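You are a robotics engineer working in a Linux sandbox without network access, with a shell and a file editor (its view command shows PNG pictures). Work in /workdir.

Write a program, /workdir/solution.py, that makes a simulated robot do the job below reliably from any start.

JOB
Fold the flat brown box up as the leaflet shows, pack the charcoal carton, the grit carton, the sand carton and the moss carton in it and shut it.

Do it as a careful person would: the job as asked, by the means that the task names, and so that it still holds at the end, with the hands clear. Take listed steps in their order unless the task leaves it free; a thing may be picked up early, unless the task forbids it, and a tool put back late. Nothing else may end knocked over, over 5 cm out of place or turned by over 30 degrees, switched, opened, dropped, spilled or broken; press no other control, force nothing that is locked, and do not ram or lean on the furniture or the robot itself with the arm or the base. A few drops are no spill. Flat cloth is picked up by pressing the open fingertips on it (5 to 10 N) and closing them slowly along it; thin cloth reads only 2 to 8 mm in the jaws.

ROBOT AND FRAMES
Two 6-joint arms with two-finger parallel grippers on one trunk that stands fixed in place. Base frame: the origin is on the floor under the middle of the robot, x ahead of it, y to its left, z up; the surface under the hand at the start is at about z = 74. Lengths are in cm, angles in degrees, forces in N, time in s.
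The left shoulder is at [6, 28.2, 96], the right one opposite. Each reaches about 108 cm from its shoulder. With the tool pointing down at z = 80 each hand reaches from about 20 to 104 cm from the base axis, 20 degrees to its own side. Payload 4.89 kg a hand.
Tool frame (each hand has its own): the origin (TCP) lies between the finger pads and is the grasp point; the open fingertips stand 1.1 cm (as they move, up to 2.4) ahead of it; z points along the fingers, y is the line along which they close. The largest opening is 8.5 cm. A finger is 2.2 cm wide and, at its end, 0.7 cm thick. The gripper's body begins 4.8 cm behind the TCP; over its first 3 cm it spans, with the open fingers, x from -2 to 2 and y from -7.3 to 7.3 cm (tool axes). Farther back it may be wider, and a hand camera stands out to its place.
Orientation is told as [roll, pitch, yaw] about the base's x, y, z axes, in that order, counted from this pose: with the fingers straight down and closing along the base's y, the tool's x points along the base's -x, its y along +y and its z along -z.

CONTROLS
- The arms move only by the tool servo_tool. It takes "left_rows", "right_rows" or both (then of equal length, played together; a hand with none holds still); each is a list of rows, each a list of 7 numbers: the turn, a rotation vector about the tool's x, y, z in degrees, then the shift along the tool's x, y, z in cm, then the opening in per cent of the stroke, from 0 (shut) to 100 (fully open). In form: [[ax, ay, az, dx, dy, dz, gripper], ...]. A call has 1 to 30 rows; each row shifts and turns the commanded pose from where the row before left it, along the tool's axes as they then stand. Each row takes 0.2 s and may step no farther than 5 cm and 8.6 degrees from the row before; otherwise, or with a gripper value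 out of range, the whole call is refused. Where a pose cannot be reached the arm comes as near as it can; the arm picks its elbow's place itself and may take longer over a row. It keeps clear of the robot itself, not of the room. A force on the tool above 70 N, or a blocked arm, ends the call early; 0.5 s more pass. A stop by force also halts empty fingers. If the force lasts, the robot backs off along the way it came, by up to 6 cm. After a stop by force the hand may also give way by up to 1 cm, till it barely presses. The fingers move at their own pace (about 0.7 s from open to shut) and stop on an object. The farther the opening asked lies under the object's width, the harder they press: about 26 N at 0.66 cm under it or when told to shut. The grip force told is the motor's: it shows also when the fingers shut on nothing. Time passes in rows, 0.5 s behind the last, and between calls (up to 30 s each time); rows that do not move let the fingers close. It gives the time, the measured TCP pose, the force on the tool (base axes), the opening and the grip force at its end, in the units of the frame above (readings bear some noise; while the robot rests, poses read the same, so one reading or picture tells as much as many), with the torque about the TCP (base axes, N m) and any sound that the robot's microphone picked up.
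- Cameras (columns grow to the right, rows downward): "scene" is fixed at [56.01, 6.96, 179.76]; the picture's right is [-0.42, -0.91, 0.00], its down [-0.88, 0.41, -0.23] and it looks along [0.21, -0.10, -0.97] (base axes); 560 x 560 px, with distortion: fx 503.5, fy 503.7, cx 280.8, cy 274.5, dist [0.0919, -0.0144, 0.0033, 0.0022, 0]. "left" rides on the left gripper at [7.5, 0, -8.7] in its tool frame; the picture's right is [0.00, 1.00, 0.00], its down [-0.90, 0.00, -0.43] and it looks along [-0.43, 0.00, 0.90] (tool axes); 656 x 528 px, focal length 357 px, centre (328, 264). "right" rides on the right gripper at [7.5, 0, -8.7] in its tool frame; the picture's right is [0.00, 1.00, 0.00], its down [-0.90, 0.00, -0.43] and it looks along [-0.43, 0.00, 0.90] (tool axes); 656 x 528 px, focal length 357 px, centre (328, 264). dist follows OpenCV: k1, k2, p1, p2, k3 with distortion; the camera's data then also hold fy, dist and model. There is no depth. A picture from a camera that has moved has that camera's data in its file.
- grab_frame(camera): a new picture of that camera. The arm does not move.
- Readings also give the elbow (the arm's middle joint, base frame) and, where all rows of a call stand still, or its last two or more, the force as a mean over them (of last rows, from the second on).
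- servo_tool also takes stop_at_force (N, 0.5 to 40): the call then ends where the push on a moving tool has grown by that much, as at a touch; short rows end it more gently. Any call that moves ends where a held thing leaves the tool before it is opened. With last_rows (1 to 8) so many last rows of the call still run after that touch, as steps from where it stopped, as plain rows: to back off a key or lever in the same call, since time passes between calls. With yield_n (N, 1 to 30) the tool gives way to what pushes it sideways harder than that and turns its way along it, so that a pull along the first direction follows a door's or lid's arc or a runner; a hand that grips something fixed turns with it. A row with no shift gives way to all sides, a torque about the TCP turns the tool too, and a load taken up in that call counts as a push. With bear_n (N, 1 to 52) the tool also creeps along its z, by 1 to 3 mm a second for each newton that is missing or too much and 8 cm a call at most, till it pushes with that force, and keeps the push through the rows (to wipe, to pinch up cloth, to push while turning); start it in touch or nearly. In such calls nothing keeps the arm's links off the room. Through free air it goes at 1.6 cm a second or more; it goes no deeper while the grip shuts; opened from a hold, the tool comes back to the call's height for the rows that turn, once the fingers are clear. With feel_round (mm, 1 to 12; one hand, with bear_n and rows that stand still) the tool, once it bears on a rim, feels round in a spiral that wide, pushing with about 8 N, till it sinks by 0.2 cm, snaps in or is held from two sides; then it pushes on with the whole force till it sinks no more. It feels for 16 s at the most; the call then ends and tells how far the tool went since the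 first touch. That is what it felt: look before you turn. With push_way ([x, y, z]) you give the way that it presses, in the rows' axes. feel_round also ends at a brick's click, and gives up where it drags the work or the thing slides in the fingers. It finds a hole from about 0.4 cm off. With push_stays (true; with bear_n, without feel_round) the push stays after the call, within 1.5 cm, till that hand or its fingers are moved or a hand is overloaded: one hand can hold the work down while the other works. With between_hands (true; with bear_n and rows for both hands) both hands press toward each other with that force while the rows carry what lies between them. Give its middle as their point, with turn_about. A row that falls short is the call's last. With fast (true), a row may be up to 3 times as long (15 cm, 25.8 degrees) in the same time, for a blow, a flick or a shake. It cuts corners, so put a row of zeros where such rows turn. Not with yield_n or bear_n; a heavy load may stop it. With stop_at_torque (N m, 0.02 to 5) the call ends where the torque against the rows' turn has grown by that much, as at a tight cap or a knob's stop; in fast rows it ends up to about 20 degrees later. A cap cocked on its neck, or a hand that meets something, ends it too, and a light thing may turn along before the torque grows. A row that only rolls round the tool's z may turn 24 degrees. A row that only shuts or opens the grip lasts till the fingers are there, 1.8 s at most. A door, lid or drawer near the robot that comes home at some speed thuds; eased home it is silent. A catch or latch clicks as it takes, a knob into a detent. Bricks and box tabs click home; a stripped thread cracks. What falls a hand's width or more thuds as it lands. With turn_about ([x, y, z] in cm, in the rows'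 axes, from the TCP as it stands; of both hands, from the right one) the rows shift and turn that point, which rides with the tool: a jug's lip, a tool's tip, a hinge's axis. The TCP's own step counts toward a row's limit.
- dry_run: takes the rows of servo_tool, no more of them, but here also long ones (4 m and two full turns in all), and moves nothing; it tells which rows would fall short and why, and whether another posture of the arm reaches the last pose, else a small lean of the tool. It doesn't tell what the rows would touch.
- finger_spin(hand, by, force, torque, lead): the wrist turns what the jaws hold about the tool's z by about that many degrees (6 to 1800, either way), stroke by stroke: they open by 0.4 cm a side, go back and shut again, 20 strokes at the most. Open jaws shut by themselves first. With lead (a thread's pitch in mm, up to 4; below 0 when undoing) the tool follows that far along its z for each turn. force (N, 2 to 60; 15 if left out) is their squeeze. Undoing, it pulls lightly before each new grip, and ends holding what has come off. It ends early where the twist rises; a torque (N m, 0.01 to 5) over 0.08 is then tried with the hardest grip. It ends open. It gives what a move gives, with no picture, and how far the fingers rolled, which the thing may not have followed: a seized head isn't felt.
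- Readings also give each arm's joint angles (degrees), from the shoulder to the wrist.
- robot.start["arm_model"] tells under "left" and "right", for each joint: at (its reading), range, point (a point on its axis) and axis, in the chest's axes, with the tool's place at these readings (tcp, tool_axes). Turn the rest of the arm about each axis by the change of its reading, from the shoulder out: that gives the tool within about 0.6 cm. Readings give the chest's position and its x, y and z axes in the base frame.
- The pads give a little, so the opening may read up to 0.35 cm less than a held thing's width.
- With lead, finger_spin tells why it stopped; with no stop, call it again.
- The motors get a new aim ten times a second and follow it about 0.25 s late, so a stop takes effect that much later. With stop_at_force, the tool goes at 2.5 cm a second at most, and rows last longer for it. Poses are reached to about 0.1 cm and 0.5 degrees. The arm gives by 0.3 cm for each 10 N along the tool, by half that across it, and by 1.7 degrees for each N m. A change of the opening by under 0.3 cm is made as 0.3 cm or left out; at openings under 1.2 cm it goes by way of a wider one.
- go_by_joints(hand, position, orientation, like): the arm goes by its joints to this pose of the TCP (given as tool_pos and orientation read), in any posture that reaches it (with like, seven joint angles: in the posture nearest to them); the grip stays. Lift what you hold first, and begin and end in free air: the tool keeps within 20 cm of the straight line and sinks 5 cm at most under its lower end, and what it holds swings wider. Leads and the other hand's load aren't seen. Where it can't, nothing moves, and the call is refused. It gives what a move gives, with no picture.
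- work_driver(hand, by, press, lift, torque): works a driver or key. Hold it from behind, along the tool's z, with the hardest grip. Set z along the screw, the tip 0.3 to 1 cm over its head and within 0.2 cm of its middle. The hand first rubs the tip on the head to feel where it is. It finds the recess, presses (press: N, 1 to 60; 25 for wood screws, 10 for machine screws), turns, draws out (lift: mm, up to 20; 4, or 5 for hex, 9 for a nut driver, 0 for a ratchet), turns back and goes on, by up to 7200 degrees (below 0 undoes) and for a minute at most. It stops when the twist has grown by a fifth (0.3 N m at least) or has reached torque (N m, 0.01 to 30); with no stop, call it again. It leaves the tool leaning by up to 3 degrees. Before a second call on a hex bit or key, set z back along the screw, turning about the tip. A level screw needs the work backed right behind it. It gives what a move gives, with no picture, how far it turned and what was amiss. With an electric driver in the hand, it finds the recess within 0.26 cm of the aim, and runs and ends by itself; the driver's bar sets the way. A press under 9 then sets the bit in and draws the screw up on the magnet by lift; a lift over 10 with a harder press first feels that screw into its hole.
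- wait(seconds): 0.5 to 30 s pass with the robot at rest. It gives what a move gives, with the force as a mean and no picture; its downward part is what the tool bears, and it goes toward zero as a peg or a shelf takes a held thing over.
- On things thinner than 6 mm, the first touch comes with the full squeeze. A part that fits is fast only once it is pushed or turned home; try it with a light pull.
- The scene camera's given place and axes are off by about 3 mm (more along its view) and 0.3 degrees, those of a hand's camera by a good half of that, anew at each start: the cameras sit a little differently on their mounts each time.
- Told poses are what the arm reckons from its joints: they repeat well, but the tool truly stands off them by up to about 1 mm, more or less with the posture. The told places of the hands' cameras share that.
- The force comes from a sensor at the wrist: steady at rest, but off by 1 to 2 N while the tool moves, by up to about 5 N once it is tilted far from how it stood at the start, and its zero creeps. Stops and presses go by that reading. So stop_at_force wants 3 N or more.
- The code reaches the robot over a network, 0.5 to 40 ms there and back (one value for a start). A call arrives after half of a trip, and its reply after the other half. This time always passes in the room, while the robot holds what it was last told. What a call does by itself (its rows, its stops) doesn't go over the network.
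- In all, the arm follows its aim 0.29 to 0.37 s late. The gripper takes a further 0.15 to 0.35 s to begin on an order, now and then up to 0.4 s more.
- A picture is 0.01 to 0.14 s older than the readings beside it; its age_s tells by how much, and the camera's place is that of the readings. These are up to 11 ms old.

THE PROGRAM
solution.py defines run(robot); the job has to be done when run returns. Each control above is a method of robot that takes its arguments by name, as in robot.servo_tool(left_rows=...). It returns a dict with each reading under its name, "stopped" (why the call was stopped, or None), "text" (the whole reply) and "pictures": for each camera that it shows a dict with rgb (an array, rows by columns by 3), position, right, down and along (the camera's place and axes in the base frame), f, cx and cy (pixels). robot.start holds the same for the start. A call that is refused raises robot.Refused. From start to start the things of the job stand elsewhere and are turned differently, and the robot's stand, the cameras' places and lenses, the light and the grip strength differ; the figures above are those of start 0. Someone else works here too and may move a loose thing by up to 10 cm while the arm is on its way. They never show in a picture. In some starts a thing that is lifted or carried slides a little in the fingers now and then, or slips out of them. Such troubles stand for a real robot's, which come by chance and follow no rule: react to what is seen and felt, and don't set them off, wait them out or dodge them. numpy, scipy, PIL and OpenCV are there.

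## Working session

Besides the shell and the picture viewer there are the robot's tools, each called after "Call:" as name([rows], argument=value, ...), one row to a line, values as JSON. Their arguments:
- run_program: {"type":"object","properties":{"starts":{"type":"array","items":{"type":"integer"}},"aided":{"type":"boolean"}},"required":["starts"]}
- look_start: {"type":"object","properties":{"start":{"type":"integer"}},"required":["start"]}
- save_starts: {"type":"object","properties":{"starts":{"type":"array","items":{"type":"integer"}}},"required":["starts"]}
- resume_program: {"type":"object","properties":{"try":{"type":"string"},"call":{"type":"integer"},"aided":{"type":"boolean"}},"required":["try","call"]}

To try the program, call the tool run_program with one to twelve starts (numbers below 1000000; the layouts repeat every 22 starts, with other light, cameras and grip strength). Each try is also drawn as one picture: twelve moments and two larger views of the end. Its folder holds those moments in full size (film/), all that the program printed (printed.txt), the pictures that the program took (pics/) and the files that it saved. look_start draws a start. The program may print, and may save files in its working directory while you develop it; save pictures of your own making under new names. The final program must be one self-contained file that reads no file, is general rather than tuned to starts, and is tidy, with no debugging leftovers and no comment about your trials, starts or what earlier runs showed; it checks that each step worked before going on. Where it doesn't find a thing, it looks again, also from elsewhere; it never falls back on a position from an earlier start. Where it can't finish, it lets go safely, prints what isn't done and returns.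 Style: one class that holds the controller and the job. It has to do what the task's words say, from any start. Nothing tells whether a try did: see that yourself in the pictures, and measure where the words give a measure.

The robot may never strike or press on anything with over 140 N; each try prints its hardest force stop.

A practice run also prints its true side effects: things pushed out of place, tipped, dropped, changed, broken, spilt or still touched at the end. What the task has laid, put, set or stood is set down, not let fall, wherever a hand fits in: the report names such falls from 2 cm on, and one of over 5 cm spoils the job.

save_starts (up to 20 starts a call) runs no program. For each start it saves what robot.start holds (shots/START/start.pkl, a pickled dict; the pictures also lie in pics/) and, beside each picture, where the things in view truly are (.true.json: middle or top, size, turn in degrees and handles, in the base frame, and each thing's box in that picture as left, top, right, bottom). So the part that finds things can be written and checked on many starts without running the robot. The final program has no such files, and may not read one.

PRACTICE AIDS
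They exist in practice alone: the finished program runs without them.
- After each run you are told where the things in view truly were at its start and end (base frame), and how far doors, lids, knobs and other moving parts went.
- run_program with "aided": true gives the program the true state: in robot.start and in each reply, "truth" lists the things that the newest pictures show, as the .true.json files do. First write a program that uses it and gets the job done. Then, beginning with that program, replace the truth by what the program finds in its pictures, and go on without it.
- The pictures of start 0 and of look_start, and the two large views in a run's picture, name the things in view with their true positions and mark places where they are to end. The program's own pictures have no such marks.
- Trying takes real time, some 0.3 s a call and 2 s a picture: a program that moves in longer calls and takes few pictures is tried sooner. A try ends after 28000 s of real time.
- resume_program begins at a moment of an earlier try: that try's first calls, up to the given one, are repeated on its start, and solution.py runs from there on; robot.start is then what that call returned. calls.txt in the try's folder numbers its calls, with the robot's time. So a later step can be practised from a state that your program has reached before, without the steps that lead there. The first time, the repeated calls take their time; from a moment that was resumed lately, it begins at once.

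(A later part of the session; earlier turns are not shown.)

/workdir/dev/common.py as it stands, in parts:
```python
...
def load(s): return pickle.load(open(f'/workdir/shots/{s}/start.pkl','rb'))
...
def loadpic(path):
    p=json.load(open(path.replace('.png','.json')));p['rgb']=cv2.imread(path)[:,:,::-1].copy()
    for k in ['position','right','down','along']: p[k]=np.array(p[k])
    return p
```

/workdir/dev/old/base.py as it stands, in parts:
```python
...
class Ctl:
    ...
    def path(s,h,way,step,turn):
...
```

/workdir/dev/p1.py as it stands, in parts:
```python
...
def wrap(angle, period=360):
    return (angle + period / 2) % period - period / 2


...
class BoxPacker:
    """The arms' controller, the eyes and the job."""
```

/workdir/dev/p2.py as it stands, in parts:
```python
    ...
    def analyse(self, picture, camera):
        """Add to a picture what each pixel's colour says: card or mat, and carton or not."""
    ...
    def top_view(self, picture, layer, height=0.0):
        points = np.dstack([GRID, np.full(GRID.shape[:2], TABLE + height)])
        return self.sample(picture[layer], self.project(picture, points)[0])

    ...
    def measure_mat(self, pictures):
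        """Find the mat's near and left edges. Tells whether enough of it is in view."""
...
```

Call:
run_program(starts=[2,3,4,6,11,15,19,20], aided=true)

```text
start 2: the program crashed; ended at 18 s after 18 calls; force stops 1, the hardest at 70 N; side effects: kit box is still touched; kit box front is still touched; kit box lid is still touched; picture: runs/030_start2/film.png
truly, at the start (base frame, cm): flat brown box middle [75.2, -25.1, 74.1], turned 150.0 degrees; charcoal carton middle [87.4, 7.7, 75.0], turned 85.0 degrees; flat brown box inside top [75.2, -25.2, 74.3], turned 150.0 degrees; grit carton middle [66.8, 1.7, 75.0], turned 25.0 degrees; sand carton middle [98.0, -3.0, 75.0], turned -178.0 degrees; moss carton middle [97.1, 10.1, 75.0], turned -1.0 degrees; flat brown box lid middle [64.2, -44.3, 74.1], turned to -0.0 degrees (shut 90.0, open 0.0); flat brown box left lid wing middle [73.0, -49.7, 74.1], turned to 0.0 degrees (shut 90.0, open 0.0); flat brown box back wall middle [69.6, -34.9, 74.1], turned to -0.0 degrees (shut 90.0, open 0.0); flat brown box lid flap middle [59.1, -53.3, 74.1], turned to 0.0 degrees (shut 90.0, open 0.0); flat brown box right lid wing middle [55.2, -39.5, 74.1], turned to 0.0 degrees (shut 90.0, open 0.0); finial middle [68.2, 23.4, 75.4], turned -90.0 degrees; flat brown box left back ear middle [79.5, -40.5, 74.1], turned to 0.0 degrees (shut 90.0, open 0.0); finial middle [72.8, 23.4, 75.4], turned -90.0 degrees; finial middle [68.2, 28.0, 75.4], turned -90.0 degrees; flat brown box right back ear middle [59.8, -29.2, 74.1], turned to 0.0 degrees (shut 90.0, open 0.0)
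truly, at the end (base frame, cm): flat brown box middle [75.1, -24.5, 74.2], turned 157.0 degrees; charcoal carton middle [87.4, 7.7, 75.0], turned 85.0 degrees; flat brown box inside top [75.0, -24.7, 74.3], turned 157.0 degrees; grit carton middle [66.8, 1.7, 75.0], turned 25.0 degrees; sand carton middle [98.0, -3.0, 75.0], turned -178.0 degrees; moss carton middle [97.1, 10.1, 75.0], turned -1.0 degrees; flat brown box lid middle [66.6, -45.0, 74.1], turned to 0.1 degrees (shut 90.0, open 0.0); flat brown box front wall middle [79.4, -14.1, 74.2], turned to 0.1 degrees (shut 90.0, open 0.0); flat brown box right front ear middle [69.0, -9.8, 74.2], turned to 0.2 degrees (shut 90.0, open 0.0); flat brown box wall top middle [80.6, -11.3, 74.2], turned to 0.1 degrees (shut 90.0, open 0.0); flat brown box back wall middle [70.7, -35.0, 74.2], turned to -0.1 degrees (shut 90.0, open 0.0); flat brown box right lid wing middle [57.0, -41.4, 74.2], turned to 0.5 degrees (shut 90.0, open 0.0); flat brown box inner wall middle [81.7, -8.6, 74.2], turned to 0.0 degrees (shut 90.0, open 0.0); flat brown box right side middle [64.6, -20.2, 74.2], turned to 0.1 degrees (shut 90.0, open 0.0); flat brown box left lid wing middle [75.9, -49.2, 74.2], turned to 0.3 degrees (shut 90.0, open 0.0); flat brown box lid flap middle [62.6, -54.5, 74.2], turned to 0.3 degrees (shut 90.0, open 0.0)
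truly, parts that move: flat brown box lid turns from 90 (shut) to 0 (open) degrees: -0 at the start, -0 to 0.1 on the way, 0.1 at the end; flat brown box left lid wing turns from 90 (shut) to 0 (open) degrees: 0 at the start, 0 to 0.3 on the way, 0.3 at the end; flat brown box back wall turns from 90 (shut) to 0 (open) degrees: -0 at the start, -0.1 to -0 on the way, -0.1 at the end; flat brown box lid flap turns from 90 (shut) to 0 (open) degrees: 0 at the start, 0 to 0.3 on the way, 0.3 at the end; flat brown box right lid wing turns from 90 (shut) to 0 (open) degrees: 0 at the start, 0 to 0.5 on the way, 0.5 at the end; flat brown box left back ear turns from 90 (shut) to 0 (open) degrees: 0 at the start, 0 to 0 on the way, 0 at the end; flat brown box right back ear turns from 90 (shut) to 0 (open) degrees: 0 at the start, 0 to 0 on the way, 0 at the end; flat brown box front wall turns from 90 (shut) to 0 (open) degrees: -0 at the start, -0 to 0.1 on the way, 0.1 at the end
Traceback (most recent call last):
  File "solution.py", line 533, in run
    c.drag(goal,depth,step);c.see_box(c.look('left','right','scene'),20)
    ~~~~~~^^^^^^^^^^^^^^^^^
  File "solution.py", line 482, in drag
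    self.go_both(*zip(*way, touch(-depth), touch(0.5), touch(24), touch(24)))
    ~~~~~~~~~~~~^^^^^^^^^^^^^^^^^^^^^^^^^^^^^^^^^^^^^^^^^^^^^^^^^^^^^^^^^^^^^
  File "solution.py", line 187, in go_both
    raise RuntimeError(f"the hands were held up ({self.reading['stopped'] or 'out of reach'})")
RuntimeError: the hands were held up (stopped in row 8 (right hand): the force on the tool passed its limit at 70 N (the readings are from after the stop); the commanded pose is now the measured one)

start 3: the program ran to its end; ended at 28 s after 26 calls; force stops 0; side effects: none; picture: runs/030_start3/film.png
truly, at the start (base frame, cm): flat brown box middle [81.4, -26.2, 74.2], turned 167.0 degrees; charcoal carton middle [81.9, 3.1, 75.0], turned 33.0 degrees; flat brown box inside top [81.4, -26.3, 74.3], turned 167.0 degrees; grit carton middle [77.8, 25.6, 75.0], turned -109.0 degrees; sand carton middle [86.7, 18.2, 75.0], turned -117.0 degrees; moss carton middle [69.3, 4.1, 75.0], turned 73.0 degrees; finial middle [68.2, 33.4, 75.4], turned -90.0 degrees; flat brown box right back ear middle [67.8, -34.5, 74.2], turned to -0.0 degrees (shut 90.0, open 0.0); flat brown box right side middle [70.4, -23.6, 74.2], turned to -0.0 degrees (shut 90.0, open 0.0); finial middle [72.8, 33.4, 75.4], turned -90.0 degrees; finial middle [68.2, 38.0, 75.4], turned -90.0 degrees; flat brown box right lid wing middle [66.3, -45.7, 74.1], turned to -0.0 degrees (shut 90.0, open 0.0); flat brown box back wall middle [78.8, -37.2, 74.2], turned to -0.1 degrees (shut 90.0, open 0.0); finial middle [72.8, 38.0, 75.4], turned -90.0 degrees; flat brown box right front ear middle [73.0, -12.6, 74.2], turned to 0.0 degrees (shut 90.0, open 0.0); corner post middle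 [81.8, 36.5, 81.9], turned -90.0 degrees
truly, at the end (base frame, cm): flat brown box middle [73.5, -22.6, 74.2], turned 174.0 degrees; charcoal carton middle [81.9, 3.1, 75.0], turned 33.0 degrees; flat brown box inside top [73.5, -22.8, 74.3], turned 174.0 degrees; grit carton middle [77.8, 25.6, 75.0], turned -109.0 degrees; sand carton middle [86.7, 18.2, 75.0], turned -117.0 degrees; moss carton middle [69.3, 4.1, 75.0], turned 73.0 degrees; flat brown box lid middle [71.3, -44.6, 74.1], turned to 0.0 degrees (shut 90.0, open 0.0); flat brown box right front ear middle [63.4, -10.3, 74.2], turned to 0.1 degrees (shut 90.0, open 0.0); flat brown box front wall middle [74.6, -11.3, 74.2], turned to 0.0 degrees (shut 90.0, open 0.0); flat brown box right lid wing middle [61.0, -43.9, 74.2], turned to 0.2 degrees (shut 90.0, open 0.0); flat brown box wall top middle [74.9, -8.3, 74.2], turned to 0.1 degrees (shut 90.0, open 0.0); flat brown box back wall middle [72.4, -33.9, 74.2], turned to -0.0 degrees (shut 90.0, open 0.0); flat brown box right side middle [62.2, -21.4, 74.2], turned to 0.0 degrees (shut 90.0, open 0.0); flat brown box inner wall middle [75.2, -5.4, 74.2], turned to 0.0 degrees (shut 90.0, open 0.0); flat brown box right back ear middle [61.1, -32.6, 74.2], turned to 0.0 degrees (shut 90.0, open 0.0); flat brown box lid flap middle [70.2, -54.9, 74.2], turned to 0.2 degrees (shut 90.0, open 0.0)
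truly, parts that move: flat brown box right back ear turns from 90 (shut) to 0 (open) degrees: -0 at the start, -0 to -0 on the way, 0 at the end; flat brown box right side turns from 90 (shut) to 0 (open) degrees: -0 at the start, -0 to -0 on the way, 0 at the end; flat brown box right lid wing turns from 90 (shut) to 0 (open) degrees: -0 at the start, -0 to 0.2 on the way, 0.2 at the end; flat brown box back wall turns from 90 (shut) to 0 (open) degrees: -0.1 at the start, -0.1 to -0 on the way, -0 at the end; flat brown box right front ear turns from 90 (shut) to 0 (open) degrees: 0 at the start, 0 to 0.1 on the way, 0.1 at the end; flat brown box front wall turns from 90 (shut) to 0 (open) degrees: 0 at the start, 0 to 0 on the way, 0 at the end; flat brown box wall top turns from 90 (shut) to 0 (open) degrees: -0 at the start, -0 to 0.1 on the way, 0.1 at the end; flat brown box inner wall turns from 90 (shut) to 0 (open) degrees: 0 at the start, 0 to 0 on the way, 0 at the end

start 4: the program ran to its end; ended at 20 s after 14 calls; force stops 0; side effects: none; picture: runs/030_start4/film.png
truly, at the start (base frame, cm): flat brown box middle [82.4, -21.9, 74.2], turned -160.0 degrees; charcoal carton middle [79.7, 8.8, 75.0], turned -121.0 degrees; flat brown box inside top [82.5, -22.0, 74.3], turned -160.0 degrees; grit carton middle [90.8, 4.3, 75.0], turned -106.0 degrees; sand carton middle [90.4, 20.4, 75.0], turned -145.0 degrees; moss carton middle [99.8, 6.5, 75.0], turned 72.0 degrees; finial middle [73.2, 28.4, 75.4], turned -90.0 degrees; finial middle [73.2, 33.0, 75.4], turned -90.0 degrees; finial middle [77.8, 28.4, 75.4], turned -90.0 degrees; finial middle [77.8, 33.0, 75.4], turned -90.0 degrees; corner post middle [86.8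, 31.5, 81.9], turned -90.0 degrees; corner post middle [91.4, 31.5, 81.9], turned -90.0 degrees; flat brown box right front ear middle [68.0, -15.1, 74.2], turned to 0.0 degrees (shut 90.0, open 0.0); flat brown box right side middle [71.8, -25.7, 74.2], turned to -0.0 degrees (shut 90.0, open 0.0); top frame middle [77.2, 47.2, 74.5], turned -90.0 degrees; corner post middle [96.0, 31.5, 81.9], turned -90.0 degrees
truly, at the end (base frame, cm): flat brown box middle [77.1, -21.9, 74.2], turned -175.0 degrees; charcoal carton middle [79.7, 8.8, 75.0], turned -121.0 degrees; flat brown box inside top [77.1, -22.1, 74.3], turned -175.0 degrees; grit carton middle [90.8, 4.3, 75.0], turned -106.0 degrees; sand carton middle [90.4, 20.4, 75.0], turned -145.0 degrees; moss carton middle [99.8, 6.5, 75.0], turned 72.0 degrees; flat brown box front wall middle [76.1, -10.7, 74.2], turned to 0.0 degrees (shut 90.0, open 0.0); flat brown box lid middle [79.1, -44.0, 74.1], turned to 0.0 degrees (shut 90.0, open 0.0); flat brown box right lid wing middle [68.9, -45.2, 74.2], turned to 0.1 degrees (shut 90.0, open 0.0); flat brown box wall top middle [75.8, -7.7, 74.2], turned to 0.0 degrees (shut 90.0, open 0.0); flat brown box right front ear middle [64.9, -11.7, 74.2], turned to 0.0 degrees (shut 90.0, open 0.0); flat brown box inner wall middle [75.6, -4.8, 74.2], turned to 0.0 degrees (shut 90.0, open 0.0); flat brown box back wall middle [78.1, -33.2, 74.2], turned to -0.0 degrees (shut 90.0, open 0.0); flat brown box right back ear middle [66.9, -34.2, 74.2], turned to 0.0 degrees (shut 90.0, open 0.0); flat brown box right side middle [65.9, -23.0, 74.2], turned to 0.0 degrees (shut 90.0, open 0.0); flat brown box lid flap middle [80.0, -54.3, 74.2], turned to 0.2 degrees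 (shut 90.0, open 0.0)
truly, parts that move: flat brown box right front ear turns from 90 (shut) to 0 (open) degrees: 0 at the start, 0 to 0 on the way, 0 at the end; flat brown box right side turns from 90 (shut) to 0 (open) degrees: -0 at the start, -0 to -0 on the way, 0 at the end; flat brown box front wall turns from 90 (shut) to 0 (open) degrees: 0 at the start, 0 to 0 on the way, 0 at the end; flat brown box wall top turns from 90 (shut) to 0 (open) degrees: -0 at the start, -0 to -0 on the way, 0 at the end; flat brown box inner wall turns from 90 (shut) to 0 (open) degrees: 0 at the start, 0 to 0 on the way, 0 at the end; flat brown box right back ear turns from 90 (shut) to 0 (open) degrees: -0 at the start, -0 to -0 on the way, 0 at the end; flat brown box lid turns from 90 (shut) to 0 (open) degrees: 0.1 at the start, 0 to 0.1 on the way, 0 at the end; flat brown box right lid wing turns from 90 (shut) to 0 (open) degrees: -0 at the start, -0 to 0.1 on the way, 0.1 at the end

start 6: the program ran to its end; ended at 26 s after 22 calls; force stops 0; side effects: none; picture: runs/030_start6/film.png
truly, at the start (base frame, cm): flat brown box middle [77.9, -4.4, 74.1], turned -151.0 degrees; charcoal carton middle [78.3, 20.2, 75.0], turned -8.0 degrees; flat brown box inside top [78.0, -4.5, 74.3], turned -151.0 degrees; grit carton middle [87.6, 17.5, 75.0], turned 172.0 degrees; sand carton middle [81.6, 28.9, 75.0], turned -57.0 degrees; moss carton middle [98.3, 20.8, 75.0], turned -51.0 degrees; flat brown box right back ear middle [73.5, -19.7, 74.1], turned to 0.0 degrees (shut 90.0, open 0.0); finial middle [68.2, 43.0, 75.4], turned -90.0 degrees; finial middle [68.2, 38.4, 75.4], turned -90.0 degrees; flat brown box right side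 middle [68.1, -9.9, 74.1], turned to -0.0 degrees (shut 90.0, open 0.0); flat brown box right lid wing middle [79.9, -29.0, 74.1], turned to 0.0 degrees (shut 90.0, open 0.0); finial middle [72.8, 43.0, 75.4], turned -90.0 degrees; finial middle [72.8, 38.4, 75.4], turned -90.0 degrees; flat brown box back wall middle [83.5, -14.3, 74.1], turned to -0.0 degrees (shut 90.0, open 0.0); corner post middle [81.8, 41.5, 81.9], turned -90.0 degrees; flat brown box lid middle [88.7, -23.7, 74.1], turned to 0.0 degrees (shut 90.0, open 0.0)
truly, at the end (base frame, cm): flat brown box middle [73.1, -6.7, 74.2], turned -168.0 degrees; charcoal carton middle [78.3, 20.2, 75.0], turned -8.0 degrees; flat brown box inside top [73.1, -6.8, 74.3], turned -168.0 degrees; grit carton middle [87.6, 17.5, 75.0], turned 172.0 degrees; sand carton middle [81.6, 28.9, 75.0], turned -57.0 degrees; moss carton middle [98.3, 20.8, 75.0], turned -51.0 degrees; flat brown box right lid wing middle [67.7, -30.8, 74.2], turned to 0.0 degrees (shut 90.0, open 0.0); flat brown box front wall middle [70.7, 4.4, 74.1], turned to -0.0 degrees (shut 90.0, open 0.0); flat brown box wall top middle [70.1, 7.3, 74.2], turned to 0.1 degrees (shut 90.0, open 0.0); flat brown box right back ear middle [64.4, -20.0, 74.2], turned to 0.0 degrees (shut 90.0, open 0.0); flat brown box lid middle [77.7, -28.3, 74.1], turned to 0.0 degrees (shut 90.0, open 0.0); flat brown box inner wall middle [69.5, 10.2, 74.2], turned to 0.0 degrees (shut 90.0, open 0.0); flat brown box right front ear middle [59.7, 2.0, 74.2], turned to 0.1 degrees (shut 90.0, open 0.0); flat brown box back wall middle [75.4, -17.8, 74.2], turned to -0.0 degrees (shut 90.0, open 0.0); flat brown box right side middle [62.0, -9.0, 74.2], turned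 to 0.1 degrees (shut 90.0, open 0.0); flat brown box left front ear middle [81.8, 6.7, 74.2], turned to 0.0 degrees (shut 90.0, open 0.0)
truly, parts that move: flat brown box right back ear turns from 90 (shut) to 0 (open) degrees: 0 at the start, 0 to 0 on the way, 0 at the end; flat brown box right side turns from 90 (shut) to 0 (open) degrees: -0 at the start, -0 to 0.1 on the way, 0.1 at the end; flat brown box right lid wing turns from 90 (shut) to 0 (open) degrees: 0 at the start, 0 to 0 on the way, 0 at the end; flat brown box back wall turns from 90 (shut) to 0 (open) degrees: -0 at the start, -0 to -0 on the way, -0 at the end; flat brown box lid turns from 90 (shut) to 0 (open) degrees: 0 at the start, 0 to 0 on the way, 0 at the end; flat brown box inner wall turns from 90 (shut) to 0 (open) degrees: -0 at the start, -0 to -0 on the way, 0 at the end; flat brown box wall top turns from 90 (shut) to 0 (open) degrees: -0 at the start, -0 to 0.1 on the way, 0.1 at the end; flat brown box front wall turns from 90 (shut) to 0 (open) degrees: -0 at the start, -0 to -0 on the way, -0 at the end

start 11: the program ran to its end; ended at 26 s after 26 calls; force stops 0; side effects: none; picture: runs/030_start11/film.png
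truly, at the start (base frame, cm): flat brown box middle [76.6, -22.6, 74.2], turned -178.0 degrees; charcoal carton middle [70.9, 14.6, 75.0], turned -111.0 degrees; flat brown box inside top [76.6, -22.7, 74.3], turned -178.0 degrees; grit carton middle [67.0, 1.0, 75.0], turned -38.0 degrees; sand carton middle [88.3, 2.5, 75.0], turned -140.0 degrees; moss carton middle [96.5, -10.4, 75.0], turned 151.0 degrees; finial middle [68.2, 23.4, 75.4], turned -90.0 degrees; flat brown box right side middle [65.3, -23.0, 74.2], turned to -0.0 degrees (shut 90.0, open 0.0); flat brown box right back ear middle [65.7, -34.3, 74.2], turned to -0.0 degrees (shut 90.0, open 0.0); finial middle [68.2, 28.0, 75.4], turned -90.0 degrees; finial middle [72.8, 23.4, 75.4], turned -90.0 degrees; flat brown box back wall middle [77.0, -33.9, 74.2], turned to -0.1 degrees (shut 90.0, open 0.0); finial middle [72.8, 28.0, 75.4], turned -90.0 degrees; corner post middle [81.8, 26.5, 81.9], turned -90.0 degrees; flat brown box right front ear middle [64.8, -11.8, 74.2], turned to 0.0 degrees (shut 90.0, open 0.0); flat brown box right lid wing middle [67.3, -45.4, 74.1], turned to -0.0 degrees (shut 90.0, open 0.0)
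truly, at the end (base frame, cm): flat brown box middle [71.6, -21.9, 74.2], turned 180.0 degrees; charcoal carton middle [70.9, 14.6, 75.0], turned -111.0 degrees; flat brown box inside top [71.6, -22.1, 74.3], turned 180.0 degrees; grit carton middle [66.3, 1.9, 75.0], turned -47.0 degrees; sand carton middle [88.3, 2.5, 75.0], turned -140.0 degrees; moss carton middle [96.5, -10.4, 75.0], turned 151.0 degrees; flat brown box lid middle [71.5, -44.1, 74.1], turned to 0.0 degrees (shut 90.0, open 0.0); flat brown box front wall middle [71.7, -10.6, 74.2], turned to 0.0 degrees (shut 90.0, open 0.0); flat brown box wall top middle [71.7, -7.6, 74.2], turned to 0.1 degrees (shut 90.0, open 0.0); flat brown box right lid wing middle [61.3, -44.4, 74.2], turned to 0.3 degrees (shut 90.0, open 0.0); flat brown box right front ear middle [60.3, -10.6, 74.2], turned to 0.1 degrees (shut 90.0, open 0.0); flat brown box back wall middle [71.6, -33.3, 74.2], turned to -0.0 degrees (shut 90.0, open 0.0); flat brown box inner wall middle [71.7, -4.7, 74.2], turned to 0.0 degrees (shut 90.0, open 0.0); flat brown box right back ear middle [60.3, -33.2, 74.2], turned to 0.0 degrees (shut 90.0, open 0.0); flat brown box right side middle [60.3, -21.9, 74.2], turned to 0.1 degrees (shut 90.0, open 0.0); flat brown box lid flap middle [71.5, -54.4, 74.2], turned to 0.3 degrees (shut 90.0, open 0.0)
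truly, parts that move: flat brown box right side turns from 90 (shut) to 0 (open) degrees: -0 at the start, -0 to 0.1 on the way, 0.1 at the end; flat brown box right back ear turns from 90 (shut) to 0 (open) degrees: -0 at the start, -0 to -0 on the way, 0 at the end; flat brown box back wall turns from 90 (shut) to 0 (open) degrees: -0.1 at the start, -0.1 to -0 on the way, -0 at the end; flat brown box right front ear turns from 90 (shut) to 0 (open) degrees: 0 at the start, 0 to 0.1 on the way, 0.1 at the end; flat brown box right lid wing turns from 90 (shut) to 0 (open) degrees: -0 at the start, -0 to 0.3 on the way, 0.3 at the end; flat brown box front wall turns from 90 (shut) to 0 (open) degrees: 0 at the start, 0 to 0 on the way, 0 at the end; flat brown box wall top turns from 90 (shut) to 0 (open) degrees: -0 at the start, -0 to 0.1 on the way, 0.1 at the end; flat brown box inner wall turns from 90 (shut) to 0 (open) degrees: 0 at the start, 0 to 0 on the way, 0 at the end

start 15: the program ran to its end; ended at 28 s after 26 calls; force stops 0; side effects: none; picture: runs/030_start15/film.png
truly, at the start (base frame, cm): flat brown box middle [77.3, -26.6, 74.1], turned 164.0 degrees; charcoal carton middle [72.6, 2.4, 75.0], turned 73.0 degrees; flat brown box inside top [77.2, -26.8, 74.3], turned 164.0 degrees; grit carton middle [83.2, 16.6, 75.0], turned 156.0 degrees; sand carton middle [86.4, 3.0, 75.0], turned -106.0 degrees; moss carton middle [93.0, 15.2, 75.0], turned 97.0 degrees; flat brown box right side middle [66.4, -23.4, 74.1], turned to 0.0 degrees (shut 90.0, open 0.0); flat brown box right back ear middle [63.3, -34.2, 74.1], turned to 0.0 degrees (shut 90.0, open 0.0); flat brown box back wall middle [74.1, -37.5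, 74.1], turned to -0.0 degrees (shut 90.0, open 0.0); flat brown box right front ear middle [69.6, -12.6, 74.1], turned to -0.0 degrees (shut 90.0, open 0.0); flat brown box front wall middle [80.4, -15.7, 74.1], turned to -0.0 degrees (shut 90.0, open 0.0); finial middle [68.2, 23.4, 75.4], turned -90.0 degrees; finial middle [68.2, 28.0, 75.4], turned -90.0 degrees; flat brown box wall top middle [81.3, -12.8, 74.1], turned to -0.0 degrees (shut 90.0, open 0.0); flat brown box left side middle [88.1, -29.7, 74.1], turned to -0.0 degrees (shut 90.0, open 0.0); flat brown box right lid wing middle [61.2, -45.3, 74.1], turned to 0.0 degrees (shut 90.0, open 0.0)
truly, at the end (base frame, cm): flat brown box middle [73.2, -22.5, 74.2], turned 174.0 degrees; charcoal carton middle [72.6, 2.4, 75.0], turned 73.0 degrees; flat brown box inside top [73.2, -22.6, 74.3], turned 174.0 degrees; grit carton middle [83.2, 16.6, 75.0], turned 156.0 degrees; sand carton middle [86.4, 3.0, 75.0], turned -106.0 degrees; moss carton middle [93.0, 15.2, 75.0], turned 97.0 degrees; flat brown box lid middle [70.7, -44.4, 74.1], turned to 0.0 degrees (shut 90.0, open 0.0); flat brown box right front ear middle [63.2, -10.0, 74.2], turned to 0.0 degrees (shut 90.0, open 0.0); flat brown box front wall middle [74.4, -11.2, 74.2], turned to 0.1 degrees (shut 90.0, open 0.0); flat brown box right lid wing middle [60.5, -43.6, 74.2], turned to 0.2 degrees (shut 90.0, open 0.0); flat brown box back wall middle [71.9, -33.7, 74.2], turned to -0.0 degrees (shut 90.0, open 0.0); flat brown box wall top middle [74.8, -8.2, 74.2], turned to 0.0 degrees (shut 90.0, open 0.0); flat brown box right side middle [61.9, -21.2, 74.2], turned to 0.1 degrees (shut 90.0, open 0.0); flat brown box inner wall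 middle [75.1, -5.3, 74.2], turned to 0.0 degrees (shut 90.0, open 0.0); flat brown box right back ear middle [60.7, -32.4, 74.2], turned to 0.0 degrees (shut 90.0, open 0.0); flat brown box left lid wing middle [80.9, -45.9, 74.2], turned to 0.1 degrees (shut 90.0, open 0.0)
truly, parts that move: flat brown box right side turns from 90 (shut) to 0 (open) degrees: 0 at the start, 0 to 0.1 on the way, 0.1 at the end; flat brown box right back ear turns from 90 (shut) to 0 (open) degrees: 0 at the start, 0 to 0 on the way, 0 at the end; flat brown box back wall turns from 90 (shut) to 0 (open) degrees: -0 at the start, -0 to -0 on the way, -0 at the end; flat brown box right front ear turns from 90 (shut) to 0 (open) degrees: -0 at the start, -0 to -0 on the way, 0 at the end; flat brown box front wall turns from 90 (shut) to 0 (open) degrees: -0 at the start, -0 to 0.1 on the way, 0.1 at the end; flat brown box wall top turns from 90 (shut) to 0 (open) degrees: -0 at the start, -0 to -0 on the way, 0 at the end; flat brown box left side turns from 90 (shut) to 0 (open) degrees: -0 at the start, -0 to -0 on the way, -0 at the end; flat brown box right lid wing turns from 90 (shut) to 0 (open) degrees: 0 at the start, 0 to 0.2 on the way, 0.2 at the end

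start 19: the program ran to its end; ended at 26 s after 26 calls; force stops 0; side effects: none; picture: runs/030_start19/film.png
truly, at the start (base frame, cm): flat brown box middle [84.6, -5.8, 74.2], turned 158.0 degrees; charcoal carton middle [64.1, 4.2, 75.0], turned 83.0 degrees; flat brown box inside top [84.6, -6.0, 74.3], turned 158.0 degrees; grit carton middle [76.2, 22.7, 75.0], turned -15.0 degrees; sand carton middle [93.7, 24.8, 75.0], turned 40.0 degrees; moss carton middle [66.7, 25.7, 75.0], turned -156.0 degrees; flat brown box right lid wing middle [66.9, -22.9, 74.1], turned to -0.0 degrees (shut 90.0, open 0.0); flat brown box lid middle [76.5, -26.4, 74.1], turned to 0.1 degrees (shut 90.0, open 0.0); flat brown box lid flap middle [72.7, -36.0, 74.1], turned to -0.0 degrees (shut 90.0, open 0.0); flat brown box right back ear middle [70.0, -12.1, 74.2], turned to -0.0 degrees (shut 90.0, open 0.0); flat brown box back wall middle [80.5, -16.3, 74.2], turned to -0.1 degrees (shut 90.0, open 0.0); flat brown box left lid wing middle [86.0, -30.5, 74.1], turned to -0.0 degrees (shut 90.0, open 0.0); finial middle [68.2, 43.4, 75.4], turned -90.0 degrees; finial middle [72.8, 43.4, 75.4], turned -90.0 degrees; finial middle [68.2, 48.0, 75.4], turned -90.0 degrees; flat brown box left back ear middle [91.0, -20.4, 74.2], turned to -0.0 degrees (shut 90.0, open 0.0)
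truly, at the end (base frame, cm): flat brown box middle [76.3, -8.9, 74.2], turned 168.0 degrees; charcoal carton middle [62.7, 4.3, 75.0], turned 75.0 degrees; flat brown box inside top [76.3, -9.0, 74.3], turned 168.0 degrees; grit carton middle [76.2, 22.7, 75.0], turned -15.0 degrees; sand carton middle [93.7, 24.8, 75.0], turned 40.0 degrees; moss carton middle [66.7, 25.7, 75.0], turned -156.0 degrees; flat brown box lid middle [71.7, -30.5, 74.1], turned to 0.0 degrees (shut 90.0, open 0.0); flat brown box right front ear middle [67.6, 4.5, 74.2], turned to 0.2 degrees (shut 90.0, open 0.0); flat brown box right lid wing middle [61.6, -28.7, 74.2], turned to 0.3 degrees (shut 90.0, open 0.0); flat brown box right side middle [65.2, -6.5, 74.2], turned to -0.0 degrees (shut 90.0, open 0.0); flat brown box back wall middle [73.9, -20.0, 74.2], turned to -0.0 degrees (shut 90.0, open 0.0); flat brown box front wall middle [78.7, 2.2, 74.2], turned to 0.1 degrees (shut 90.0, open 0.0); flat brown box lid flap middle [69.5, -40.6, 74.2], turned to 0.3 degrees (shut 90.0, open 0.0); flat brown box wall top middle [79.3, 5.1, 74.2], turned to 0.0 degrees (shut 90.0, open 0.0); flat brown box right back ear middle [62.9, -17.5, 74.2], turned to 0.2 degrees (shut 90.0, open 0.0); flat brown box left lid wing middle [81.7, -33.0, 74.2], turned to 0.2 degrees (shut 90.0, open 0.0)
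truly, parts that move: flat brown box right lid wing turns from 90 (shut) to 0 (open) degrees: -0 at the start, -0 to 0.3 on the way, 0.3 at the end; flat brown box lid turns from 90 (shut) to 0 (open) degrees: 0.1 at the start, 0 to 0.1 on the way, 0 at the end; flat brown box lid flap turns from 90 (shut) to 0 (open) degrees: -0 at the start, -0 to 0.3 on the way, 0.3 at the end; flat brown box right back ear turns from 90 (shut) to 0 (open) degrees: -0 at the start, -0 to 0.2 on the way, 0.2 at the end; flat brown box back wall turns from 90 (shut) to 0 (open) degrees: -0.1 at the start, -0.1 to -0 on the way, -0 at the end; flat brown box left lid wing turns from 90 (shut) to 0 (open) degrees: -0 at the start, -0 to 0.2 on the way, 0.2 at the end; flat brown box left back ear turns from 90 (shut) to 0 (open) degrees: -0 at the start, -0 to -0 on the way, -0 at the end; flat brown box right front ear turns from 90 (shut) to 0 (open) degrees: 0 at the start, 0 to 0.2 on the way, 0.2 at the end

start 20: the program crashed; ended at 18 s after 18 calls; force stops 1, the hardest at 70 N; side effects: kit box lid is still touched; picture: runs/030_start20/film.png
truly, at the start (base frame, cm): flat brown box middle [75.9, -30.9, 74.2], turned -177.0 degrees; charcoal carton middle [63.8, -2.9, 75.0], turned -47.0 degrees; flat brown box inside top [75.9, -31.1, 74.3], turned -177.0 degrees; grit carton middle [82.0, 2.3, 75.0], turned 167.0 degrees; sand carton middle [72.8, 3.1, 75.0], turned 132.0 degrees; moss carton middle [91.8, 7.9, 75.0], turned -104.0 degrees; flat brown box right side middle [64.6, -31.6, 74.2], turned to -0.0 degrees (shut 90.0, open 0.0); flat brown box right back ear middle [65.2, -42.8, 74.2], turned to -0.0 degrees (shut 90.0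, open 0.0); finial middle [68.2, 23.4, 75.4], turned -90.0 degrees; flat brown box right front ear middle [63.9, -20.3, 74.2], turned to 0.0 degrees (shut 90.0, open 0.0); finial middle [68.2, 28.0, 75.4], turned -90.0 degrees; flat brown box right lid wing middle [66.9, -54.0, 74.1], turned to -0.0 degrees (shut 90.0, open 0.0); flat brown box back wall middle [76.5, -42.2, 74.2], turned to -0.1 degrees (shut 90.0, open 0.0); finial middle [72.8, 23.4, 75.4], turned -90.0 degrees; finial middle [72.8, 28.0, 75.4], turned -90.0 degrees; corner post middle [81.8, 26.5, 81.9], turned -90.0 degrees
truly, at the end (base frame, cm): flat brown box middle [74.9, -28.9, 74.2], turned -178.0 degrees; charcoal carton middle [63.8, -2.9, 75.0], turned -47.0 degrees; flat brown box inside top [74.9, -29.0, 74.3], turned -178.0 degrees; grit carton middle [82.0, 2.3, 75.0], turned 167.0 degrees; sand carton middle [72.8, 3.1, 75.0], turned 132.0 degrees; moss carton middle [91.8, 7.9, 75.0], turned -104.0 degrees; flat brown box front wall middle [74.4, -17.5, 74.1], turned to 0.0 degrees (shut 90.0, open 0.0); flat brown box wall top middle [74.3, -14.6, 74.2], turned to 0.8 degrees (shut 90.0, open 0.0); flat brown box lid middle [75.8, -51.0, 74.1], turned to 0.1 degrees (shut 90.0, open 0.0); flat brown box inner wall middle [74.2, -11.6, 74.2], turned to 0.2 degrees (shut 90.0, open 0.0); flat brown box back wall middle [75.3, -40.2, 74.2], turned to -0.1 degrees (shut 90.0, open 0.0); flat brown box right front ear middle [63.1, -18.1, 74.2], turned to 0.2 degrees (shut 90.0, open 0.0); flat brown box right lid wing middle [65.5, -51.7, 74.2], turned to 0.6 degrees (shut 90.0, open 0.0); flat brown box right back ear middle [64.0, -40.6, 74.2], turned to -0.0 degrees (shut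 90.0, open 0.0); flat brown box right side middle [63.6, -29.3, 74.2], turned to 0.3 degrees (shut 90.0, open 0.0); flat brown box left lid wing middle [86.1, -50.9, 74.2], turned to 0.3 degrees (shut 90.0, open 0.0)
truly, parts that move: flat brown box right side turns from 90 (shut) to 0 (open) degrees: -0 at the start, -0 to 0.3 on the way, 0.3 at the end; flat brown box right back ear turns from 90 (shut) to 0 (open) degrees: -0 at the start, -0 to -0 on the way, -0 at the end; flat brown box right front ear turns from 90 (shut) to 0 (open) degrees: 0 at the start, 0 to 0.2 on the way, 0.2 at the end; flat brown box right lid wing turns from 90 (shut) to 0 (open) degrees: -0 at the start, -0 to 0.6 on the way, 0.6 at the end; flat brown box back wall turns from 90 (shut) to 0 (open) degrees: -0.1 at the start, -0.1 to -0.1 on the way, -0.1 at the end; flat brown box front wall turns from 90 (shut) to 0 (open) degrees: 0 at the start, 0 to 0 on the way, 0 at the end; flat brown box wall top turns from 90 (shut) to 0 (open) degrees: -0 at the start, -0 to 0.8 on the way, 0.8 at the end; flat brown box inner wall turns from 90 (shut) to 0 (open) degrees: 0 at the start, 0 to 0.2 on the way, 0.2 at the end
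Traceback (most recent call last):
  File "solution.py", line 533, in run
    c.drag(goal,depth,step);c.see_box(c.look('left','right','scene'),20)
    ~~~~~~^^^^^^^^^^^^^^^^^
  File "solution.py", line 482, in drag
    self.go_both(*zip(*way, touch(-depth), touch(0.5), touch(24), touch(24)))
    ~~~~~~~~~~~~^^^^^^^^^^^^^^^^^^^^^^^^^^^^^^^^^^^^^^^^^^^^^^^^^^^^^^^^^^^^^
  File "solution.py", line 187, in go_both
    raise RuntimeError(f"the hands were held up ({self.reading['stopped'] or 'out of reach'})")
RuntimeError: the hands were held up (stopped in row 8 (right hand): the force on the tool passed its limit at 70 N (the readings are from after the stop); the commanded pose is now the measured one)
```

```bash
cd /workdir; for d in $(ls -d runs/* | sort -V | tail -8); do echo $d; grep -E "BOX|CARTONS|DRAG|not all" $d/log.txt | cut -c1-260; done
```

```text
runs/030_start2
  BOX True [ 75.26 -24.8  -29.51] true [75.2, -25.1, 74.1] -30 tilt 0 
  CARTONS False charcoal [ 87.24   7.7  -95.21] e[-0.16 -0.  ] moss [97.06 10.29 -0.2 ] e[-0.04  0.19]
  BOX True [ 75.21 -24.76 -29.57] true [75.2, -25.1, 74.1] -30 tilt 0 
  CARTONS False moss [96.91 10.2  -0.96] e[-0.19  0.1 ]
  BOX True [ 75.29 -24.84 -29.52] true [75.2, -25.1, 74.1] -30 tilt 0 
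  CARTONS False charcoal [ 87.21   7.65 -94.7 ] e[-0.19 -0.05] moss [97.12 10.17 -1.37] e[0.02 0.07]
  BOX True [ 75.18 -24.84 -29.55] true [75.2, -25.1, 74.1] -30 tilt 0 
  CARTONS False grit [66.75  1.79 24.82] e[-0.05  0.09] moss [98.18 10.13  0.98] e[1.08 0.03]
the box and the cartons were not all found
runs/030_start3
  BOX True [ 81.21 -26.16 -13.46] true [81.4, -26.2, 74.2] -13 tilt 0 
  CARTONS False charcoal [82.06  3.14 33.68] e[0.16 0.04] moss [69.21  4.03 74.06] e[-0.09 -0.07]
  BOX True [ 81.26 -26.   -13.39] true [81.4, -26.2, 74.2] -13 tilt 0 
  CARTONS False moss [69.27  4.08 74.51] e[-0.03 -0.02]
  BOX True [ 81.23 -26.27 -13.54] true [81.4, -26.2, 74.2] -13 tilt 0 
  CARTONS False charcoal [69.15  3.92 73.2 ] e[-12.75   0.82] grit [77.95 25.88 71.08] e[0.15 0.28]
  BOX True [ 81.2  -26.2  -13.56] true [81.4, -26.2, 74.2] -13 tilt 0 
  CARTONS False grit [77.88 25.84 71.33] e[0.08 0.24]
the box and the cartons were not all found
  BOX True [ 76.1  -23.82  -9.03] true [76.0, -23.6, 74.2] -9 tilt 0 
DRAG 0.0 1.5 asked [-10.45   4.2   13.56] got [-5.1   2.38  4.53]
  BOX True [ 73.75 -22.79  -6.43] true [73.5, -22.6, 74.2] -6 tilt 0 
DRAG 0.0 1.5 asked [-5.35  1.82  9.03] got [-2.35  1.03  2.6 ]
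runs/030_start4
  BOX True [ 81.91 -21.92  19.56] true [82.4, -21.9, 74.2] 20 tilt 0 
  CARTONS True charcoal [79.28  8.52 60.1 ] e[-0.42 -0.28] grit [90.35  4.01 73.48] e[-0.45 -0.29] sand [90.34 20.11 33.11] e[-0.06 -0.29] moss [99.96  6.09 71.47] e[ 0.16 -0.41]
  BOX True [ 78.1  -22.37  10.09] true [78.5, -22.2, 74.2] 10 tilt 0 
DRAG -0.1 0.7 asked [ -6.16  -0.08 -19.56] got [-3.81 -0.45 -9.47]
  BOX True [ 76.7  -22.12   5.41] true [77.1, -21.9, 74.2] 5 tilt 0 
DRAG -0.1 0.7 asked [ -2.35   0.37 -10.09] got [-1.41  0.25 -4.67]
runs/030_start6
  BOX True [77.84 -4.33 28.96] true [77.9, -4.4, 74.1] 29 tilt 0 
  CARTONS False charcoal [106.46 -58.24 -53.55] e[ 28.16 -78.44] grit [87.47 17.4  -9.02] e[-0.13 -0.1 ]
  BOX True [77.8  -4.24 28.98] true [77.9, -4.4, 74.1] 29 tilt 0 
  CARTONS False charcoal [ 78.19  20.17 -11.77] e[-0.11 -0.03] grit [87.73 17.53 -5.53] e[0.13 0.03] moss [ 92.39 -53.99 -57.81] e[ -5.91 -74.79]
  BOX True [77.84 -4.33 29.05] true [77.9, -4.4, 74.1] 29 tilt 0 
  CARTONS True charcoal [78.16 19.89 -7.71] e[-0.14 -0.31] grit [87.64 17.42 -9.  ] e[ 0.04 -0.08] sand [ 81.64  28.8  -57.13] e[ 0.04 -0.1 ] moss [ 98.35  20.82 -52.31] e[0.05 0.02]
  BOX True [73.91 -6.48 17.84] true [74.1, -6.4, 74.2] 17 tilt 0 
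DRAG 0.0 1.5 asked [ -6.84  -3.   -29.05] got [ -3.94  -2.15 -11.21]
  BOX True [72.89 -6.78 12.39] true [73.1, -6.7, 74.2] 12 tilt 0 
DRAG 0.0 1.5 asked [ -2.91  -0.85 -17.84] got [-1.01 -0.3  -5.45]
runs/030_start11
  BOX True [ 76.21 -22.57   2.09] true [76.6, -22.6, 74.2] 2 tilt 0 
  CARTONS False grit [ 66.99   0.84 -38.67] e[-0.01 -0.16] moss [ 96.28 -10.56 -30.41] e[-0.22 -0.16]
  BOX True [ 76.2  -22.56   2.22] true [76.6, -22.6, 74.2] 2 tilt 0 
  CARTONS False charcoal [70.63 14.43 67.87] e[-0.27 -0.17] grit [ 66.87   0.89 -38.71] e[-0.13 -0.11] moss [ 96.38 -10.57 -29.8 ] e[-0.12 -0.17]
  BOX True [ 76.23 -22.55   2.02] true [76.6, -22.6, 74.2] 2 tilt 0 
  CARTONS False charcoal [70.85 14.58 67.18] e[-0.05 -0.02] grit [ 66.85   0.72 -37.84] e[-0.15 -0.28] moss [ 96.33 -10.53 -29.11] e[-0.17 -0.13]
  BOX True [ 76.24 -22.59   2.24] true [76.6, -22.6, 74.2] 2 tilt 0 
  CARTONS False charcoal [70.91 14.78 68.42] e[0.01 0.18]
the box and the cartons were not all found
  BOX True [ 72.97 -22.77   0.47] true [73.0, -22.3, 74.2] 1 tilt 0 
DRAG 0.0 1.5 asked [-5.74  0.59 -2.24] got [-3.28 -0.18 -1.76]
  BOX True [ 71.52 -22.41  -0.28] true [71.6, -21.9, 74.2] 0 tilt 0 
DRAG 0.0 1.5 asked [-2.47  0.77 -0.47] got [-1.45  0.36 -0.75]
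runs/030_start15
  BOX True [ 77.06 -26.49 -16.  ] true [77.3, -26.6, 74.1] -16 tilt 0 
  CARTONS False charcoal [72.3   2.25 72.87] e[-0.3  -0.15] sand [86.27  2.91 76.86] e[-0.13 -0.09] moss [ 92.69  15.09 -83.36] e[-0.31 -0.11]
  BOX True [ 76.98 -26.56 -16.25] true [77.3, -26.6, 74.1] -16 tilt 0 
  CARTONS False charcoal [72.28  2.08 72.03] e[-0.32 -0.32] moss [ 92.69  15.12 -82.42] e[-0.31 -0.08]
  BOX True [ 77.07 -26.47 -15.94] true [77.3, -26.6, 74.1] -16 tilt 0 
  CARTONS False charcoal [101.93 -60.9  -55.39] e[ 29.33 -63.3 ] grit [72.31  2.32 73.66] e[-10.89 -14.28] sand [86.27  2.98 74.57] e[-0.13 -0.02]
  BOX True [ 77.01 -26.61 -16.13] true [77.3, -26.6, 74.1] -16 tilt 0 
  CARTONS False charcoal [72.35  2.33 72.48] e[-0.25 -0.07] sand [86.19  2.98 74.71] e[-0.21 -0.02] moss [ 92.73  15.06 -83.53] e[-0.27 -0.14]
the box and the cartons were not all found
  BOX True [ 74.6  -24.34 -10.01] true [74.8, -23.9, 74.2] -10 tilt 0 
DRAG 0.0 1.5 asked [-6.26  4.61 16.13] got [-2.41  2.27  6.12]
  BOX True [ 72.97 -22.93  -6.09] true [73.2, -22.5, 74.2] -6 tilt 0 
DRAG 0.0 1.5 asked [-3.85  2.34 10.01] got [-1.63  1.42  3.92]
runs/030_start19
  BOX True [ 84.55  -5.72 -21.45] true [84.6, -5.8, 74.2] -22 tilt 0 
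  CARTONS False charcoal [ 64.02   4.2  -94.9 ] e[-0.08  0.  ] grit [ 76.1   22.69 -14.23] e[-0.1  -0.01] sand [93.57 24.6  42.69] e[-0.13 -0.2 ]
  BOX True [ 84.48  -5.58 -21.31] true [84.6, -5.8, 74.2] -22 tilt 0 
  CARTONS False charcoal [ 63.95   4.09 -92.94] e[-0.15 -0.11] grit [ 76.1   22.6  -14.39] e[-0.1 -0.1] moss [66.73 25.55 23.32] e[ 0.03 -0.15]
  BOX True [ 84.55  -5.76 -21.52] true [84.6, -5.8, 74.2] -22 tilt 0 
  CARTONS False charcoal [ 64.06   4.2  -94.17] e[-0.04  0.  ]
  BOX True [ 84.43  -5.66 -21.52] true [84.6, -5.8, 74.2] -22 tilt 0 
  CARTONS False charcoal [ 63.85   4.21 -96.39] e[-0.25  0.01] grit [ 76.14  22.55 -15.35] e[-0.06 -0.15] moss [66.72 25.58 24.82] e[ 0.02 -0.12]
the box and the cartons were not all found
  BOX True [ 78.94  -7.76 -14.96] true [78.9, -7.9, 74.2] -15 tilt 0 
DRAG 0 4 asked [-13.68  -3.    21.52] got [-5.48 -2.1   6.56]
  BOX True [ 76.31  -8.69 -12.05] true [76.3, -8.9, 74.2] -12 tilt 0 
DRAG 0 4 asked [-8.19 -0.9  14.96] got [-2.64 -0.92  2.91]
runs/030_start20
  BOX True [ 75.83 -30.92   2.77] true [75.9, -30.9, 74.2] 3 tilt 0 
  CARTONS False charcoal [ 63.93  -2.97 -50.1 ] e[ 0.13 -0.07] grit [ 82.01   2.22 -12.84] e[ 0.01 -0.08] moss [92.01  7.61 76.09] e[ 0.21 -0.29]
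  BOX True [ 75.7  -30.92   2.87] true [75.9, -30.9, 74.2] 3 tilt 0 
  CARTONS False charcoal [ 63.83  -3.01 -49.36] e[ 0.03 -0.11] grit [ 82.05   2.05 -13.37] e[ 0.05 -0.25]
  BOX True [ 75.87 -31.01   2.71] true [75.9, -30.9, 74.2] 3 tilt 0 
  CARTONS False charcoal [ 63.95  -3.02 -49.29] e[ 0.15 -0.12] moss [91.95  7.62 76.31] e[ 0.15 -0.28]
  BOX True [ 75.74 -31.02   2.65] true [75.9, -30.9, 74.2] 3 tilt 0 
  CARTONS False charcoal [ 63.89  -3.1  -47.14] e[ 0.09 -0.2 ] grit [ 82.27   2.13 -12.5 ] e[ 0.27 -0.17] moss [92.    7.54 74.84] e[ 0.2  -0.36]
the box and the cartons were not all found
```

```bash
cd /workdir/dev && cat > data.py <<'E'
import glob,os,sys,time
from common import *
exec(''.join(open(f'/workdir/dev/{f}').read() for f in ['p1.py','p3.py','p2.py','p4.py']+sorted(os.path.basename(g) for g in glob.glob('/workdir/dev/p[5-9].py'))))
np.set_printoptions(precision=2,suppress=True,linewidth=200)
def groups(run):
    L=pickle.load(open(run+'/pics.pkl','rb'));fs=sorted(f for f in glob.glob(run+'/pics/*.png'));fs=fs[len(fs)-len(L):];G=[]
    for e,f in zip(L,fs):
        assert e['cam'] in f,(e['cam'],f)
        e['file']=f
        if G and G[-1][-1]['n']==e['n']-1 and e['cam'] not in [g['cam'] for g in G[-1]]: G[-1].append(e)
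        else: G.append([e])
    return G
def setup(g):
    B=BoxPacker.__new__(BoxPacker);e=g[-1]
    B.width=lambda h:e['width'][h];B.box=e['box'].copy();B.creases=e['creases'];B.packed=e['packed'];B.mat_near,B.mat_left=e['mat'];B.cartons={}
    P=[B.analyse(loadpic(x['file']),x['cam']) for x in g]
    if B.mat_near is None: B.measure_mat(P[:2])
    T=e['T'];b=T.get('flat brown box')
    return B,P,(np.array([*b['centre'][:2],wrap(b['yaw']-180)]) if b else None),{k[:-7]:np.array([*t['centre'][:2],t['yaw']]) for k,t in T.items() if 'carton' in k}
E
cat > t.py <<'E'
from data import *
rows=[]
for r in ['2','3','11','19']:
    g=groups('../runs/030_start'+r)[0];B,P,tb,C=setup(g);ims=[]
    for p in P[:2]:
        p['f32']=p['rgb'][:,:,::-1].astype(np.float32)
        a=B.top_view(p,'f32',1)[30:230,240:440];b=np.dstack([B.top_view(p,'carton',1)*127+127]*3)[30:230,240:440]
        ims+=[a,b]
    rows.append(np.hstack(ims))
cv2.imwrite('a.png',cv2.resize(np.vstack(rows),None,fx=1.6,fy=1.6))
E
python3 t.py
```

```text
[ WARN:0@0.821] global loadsave.cpp:1063 imwrite_ Unsupported depth image for selected encoder is fallbacked to CV_8U.
```

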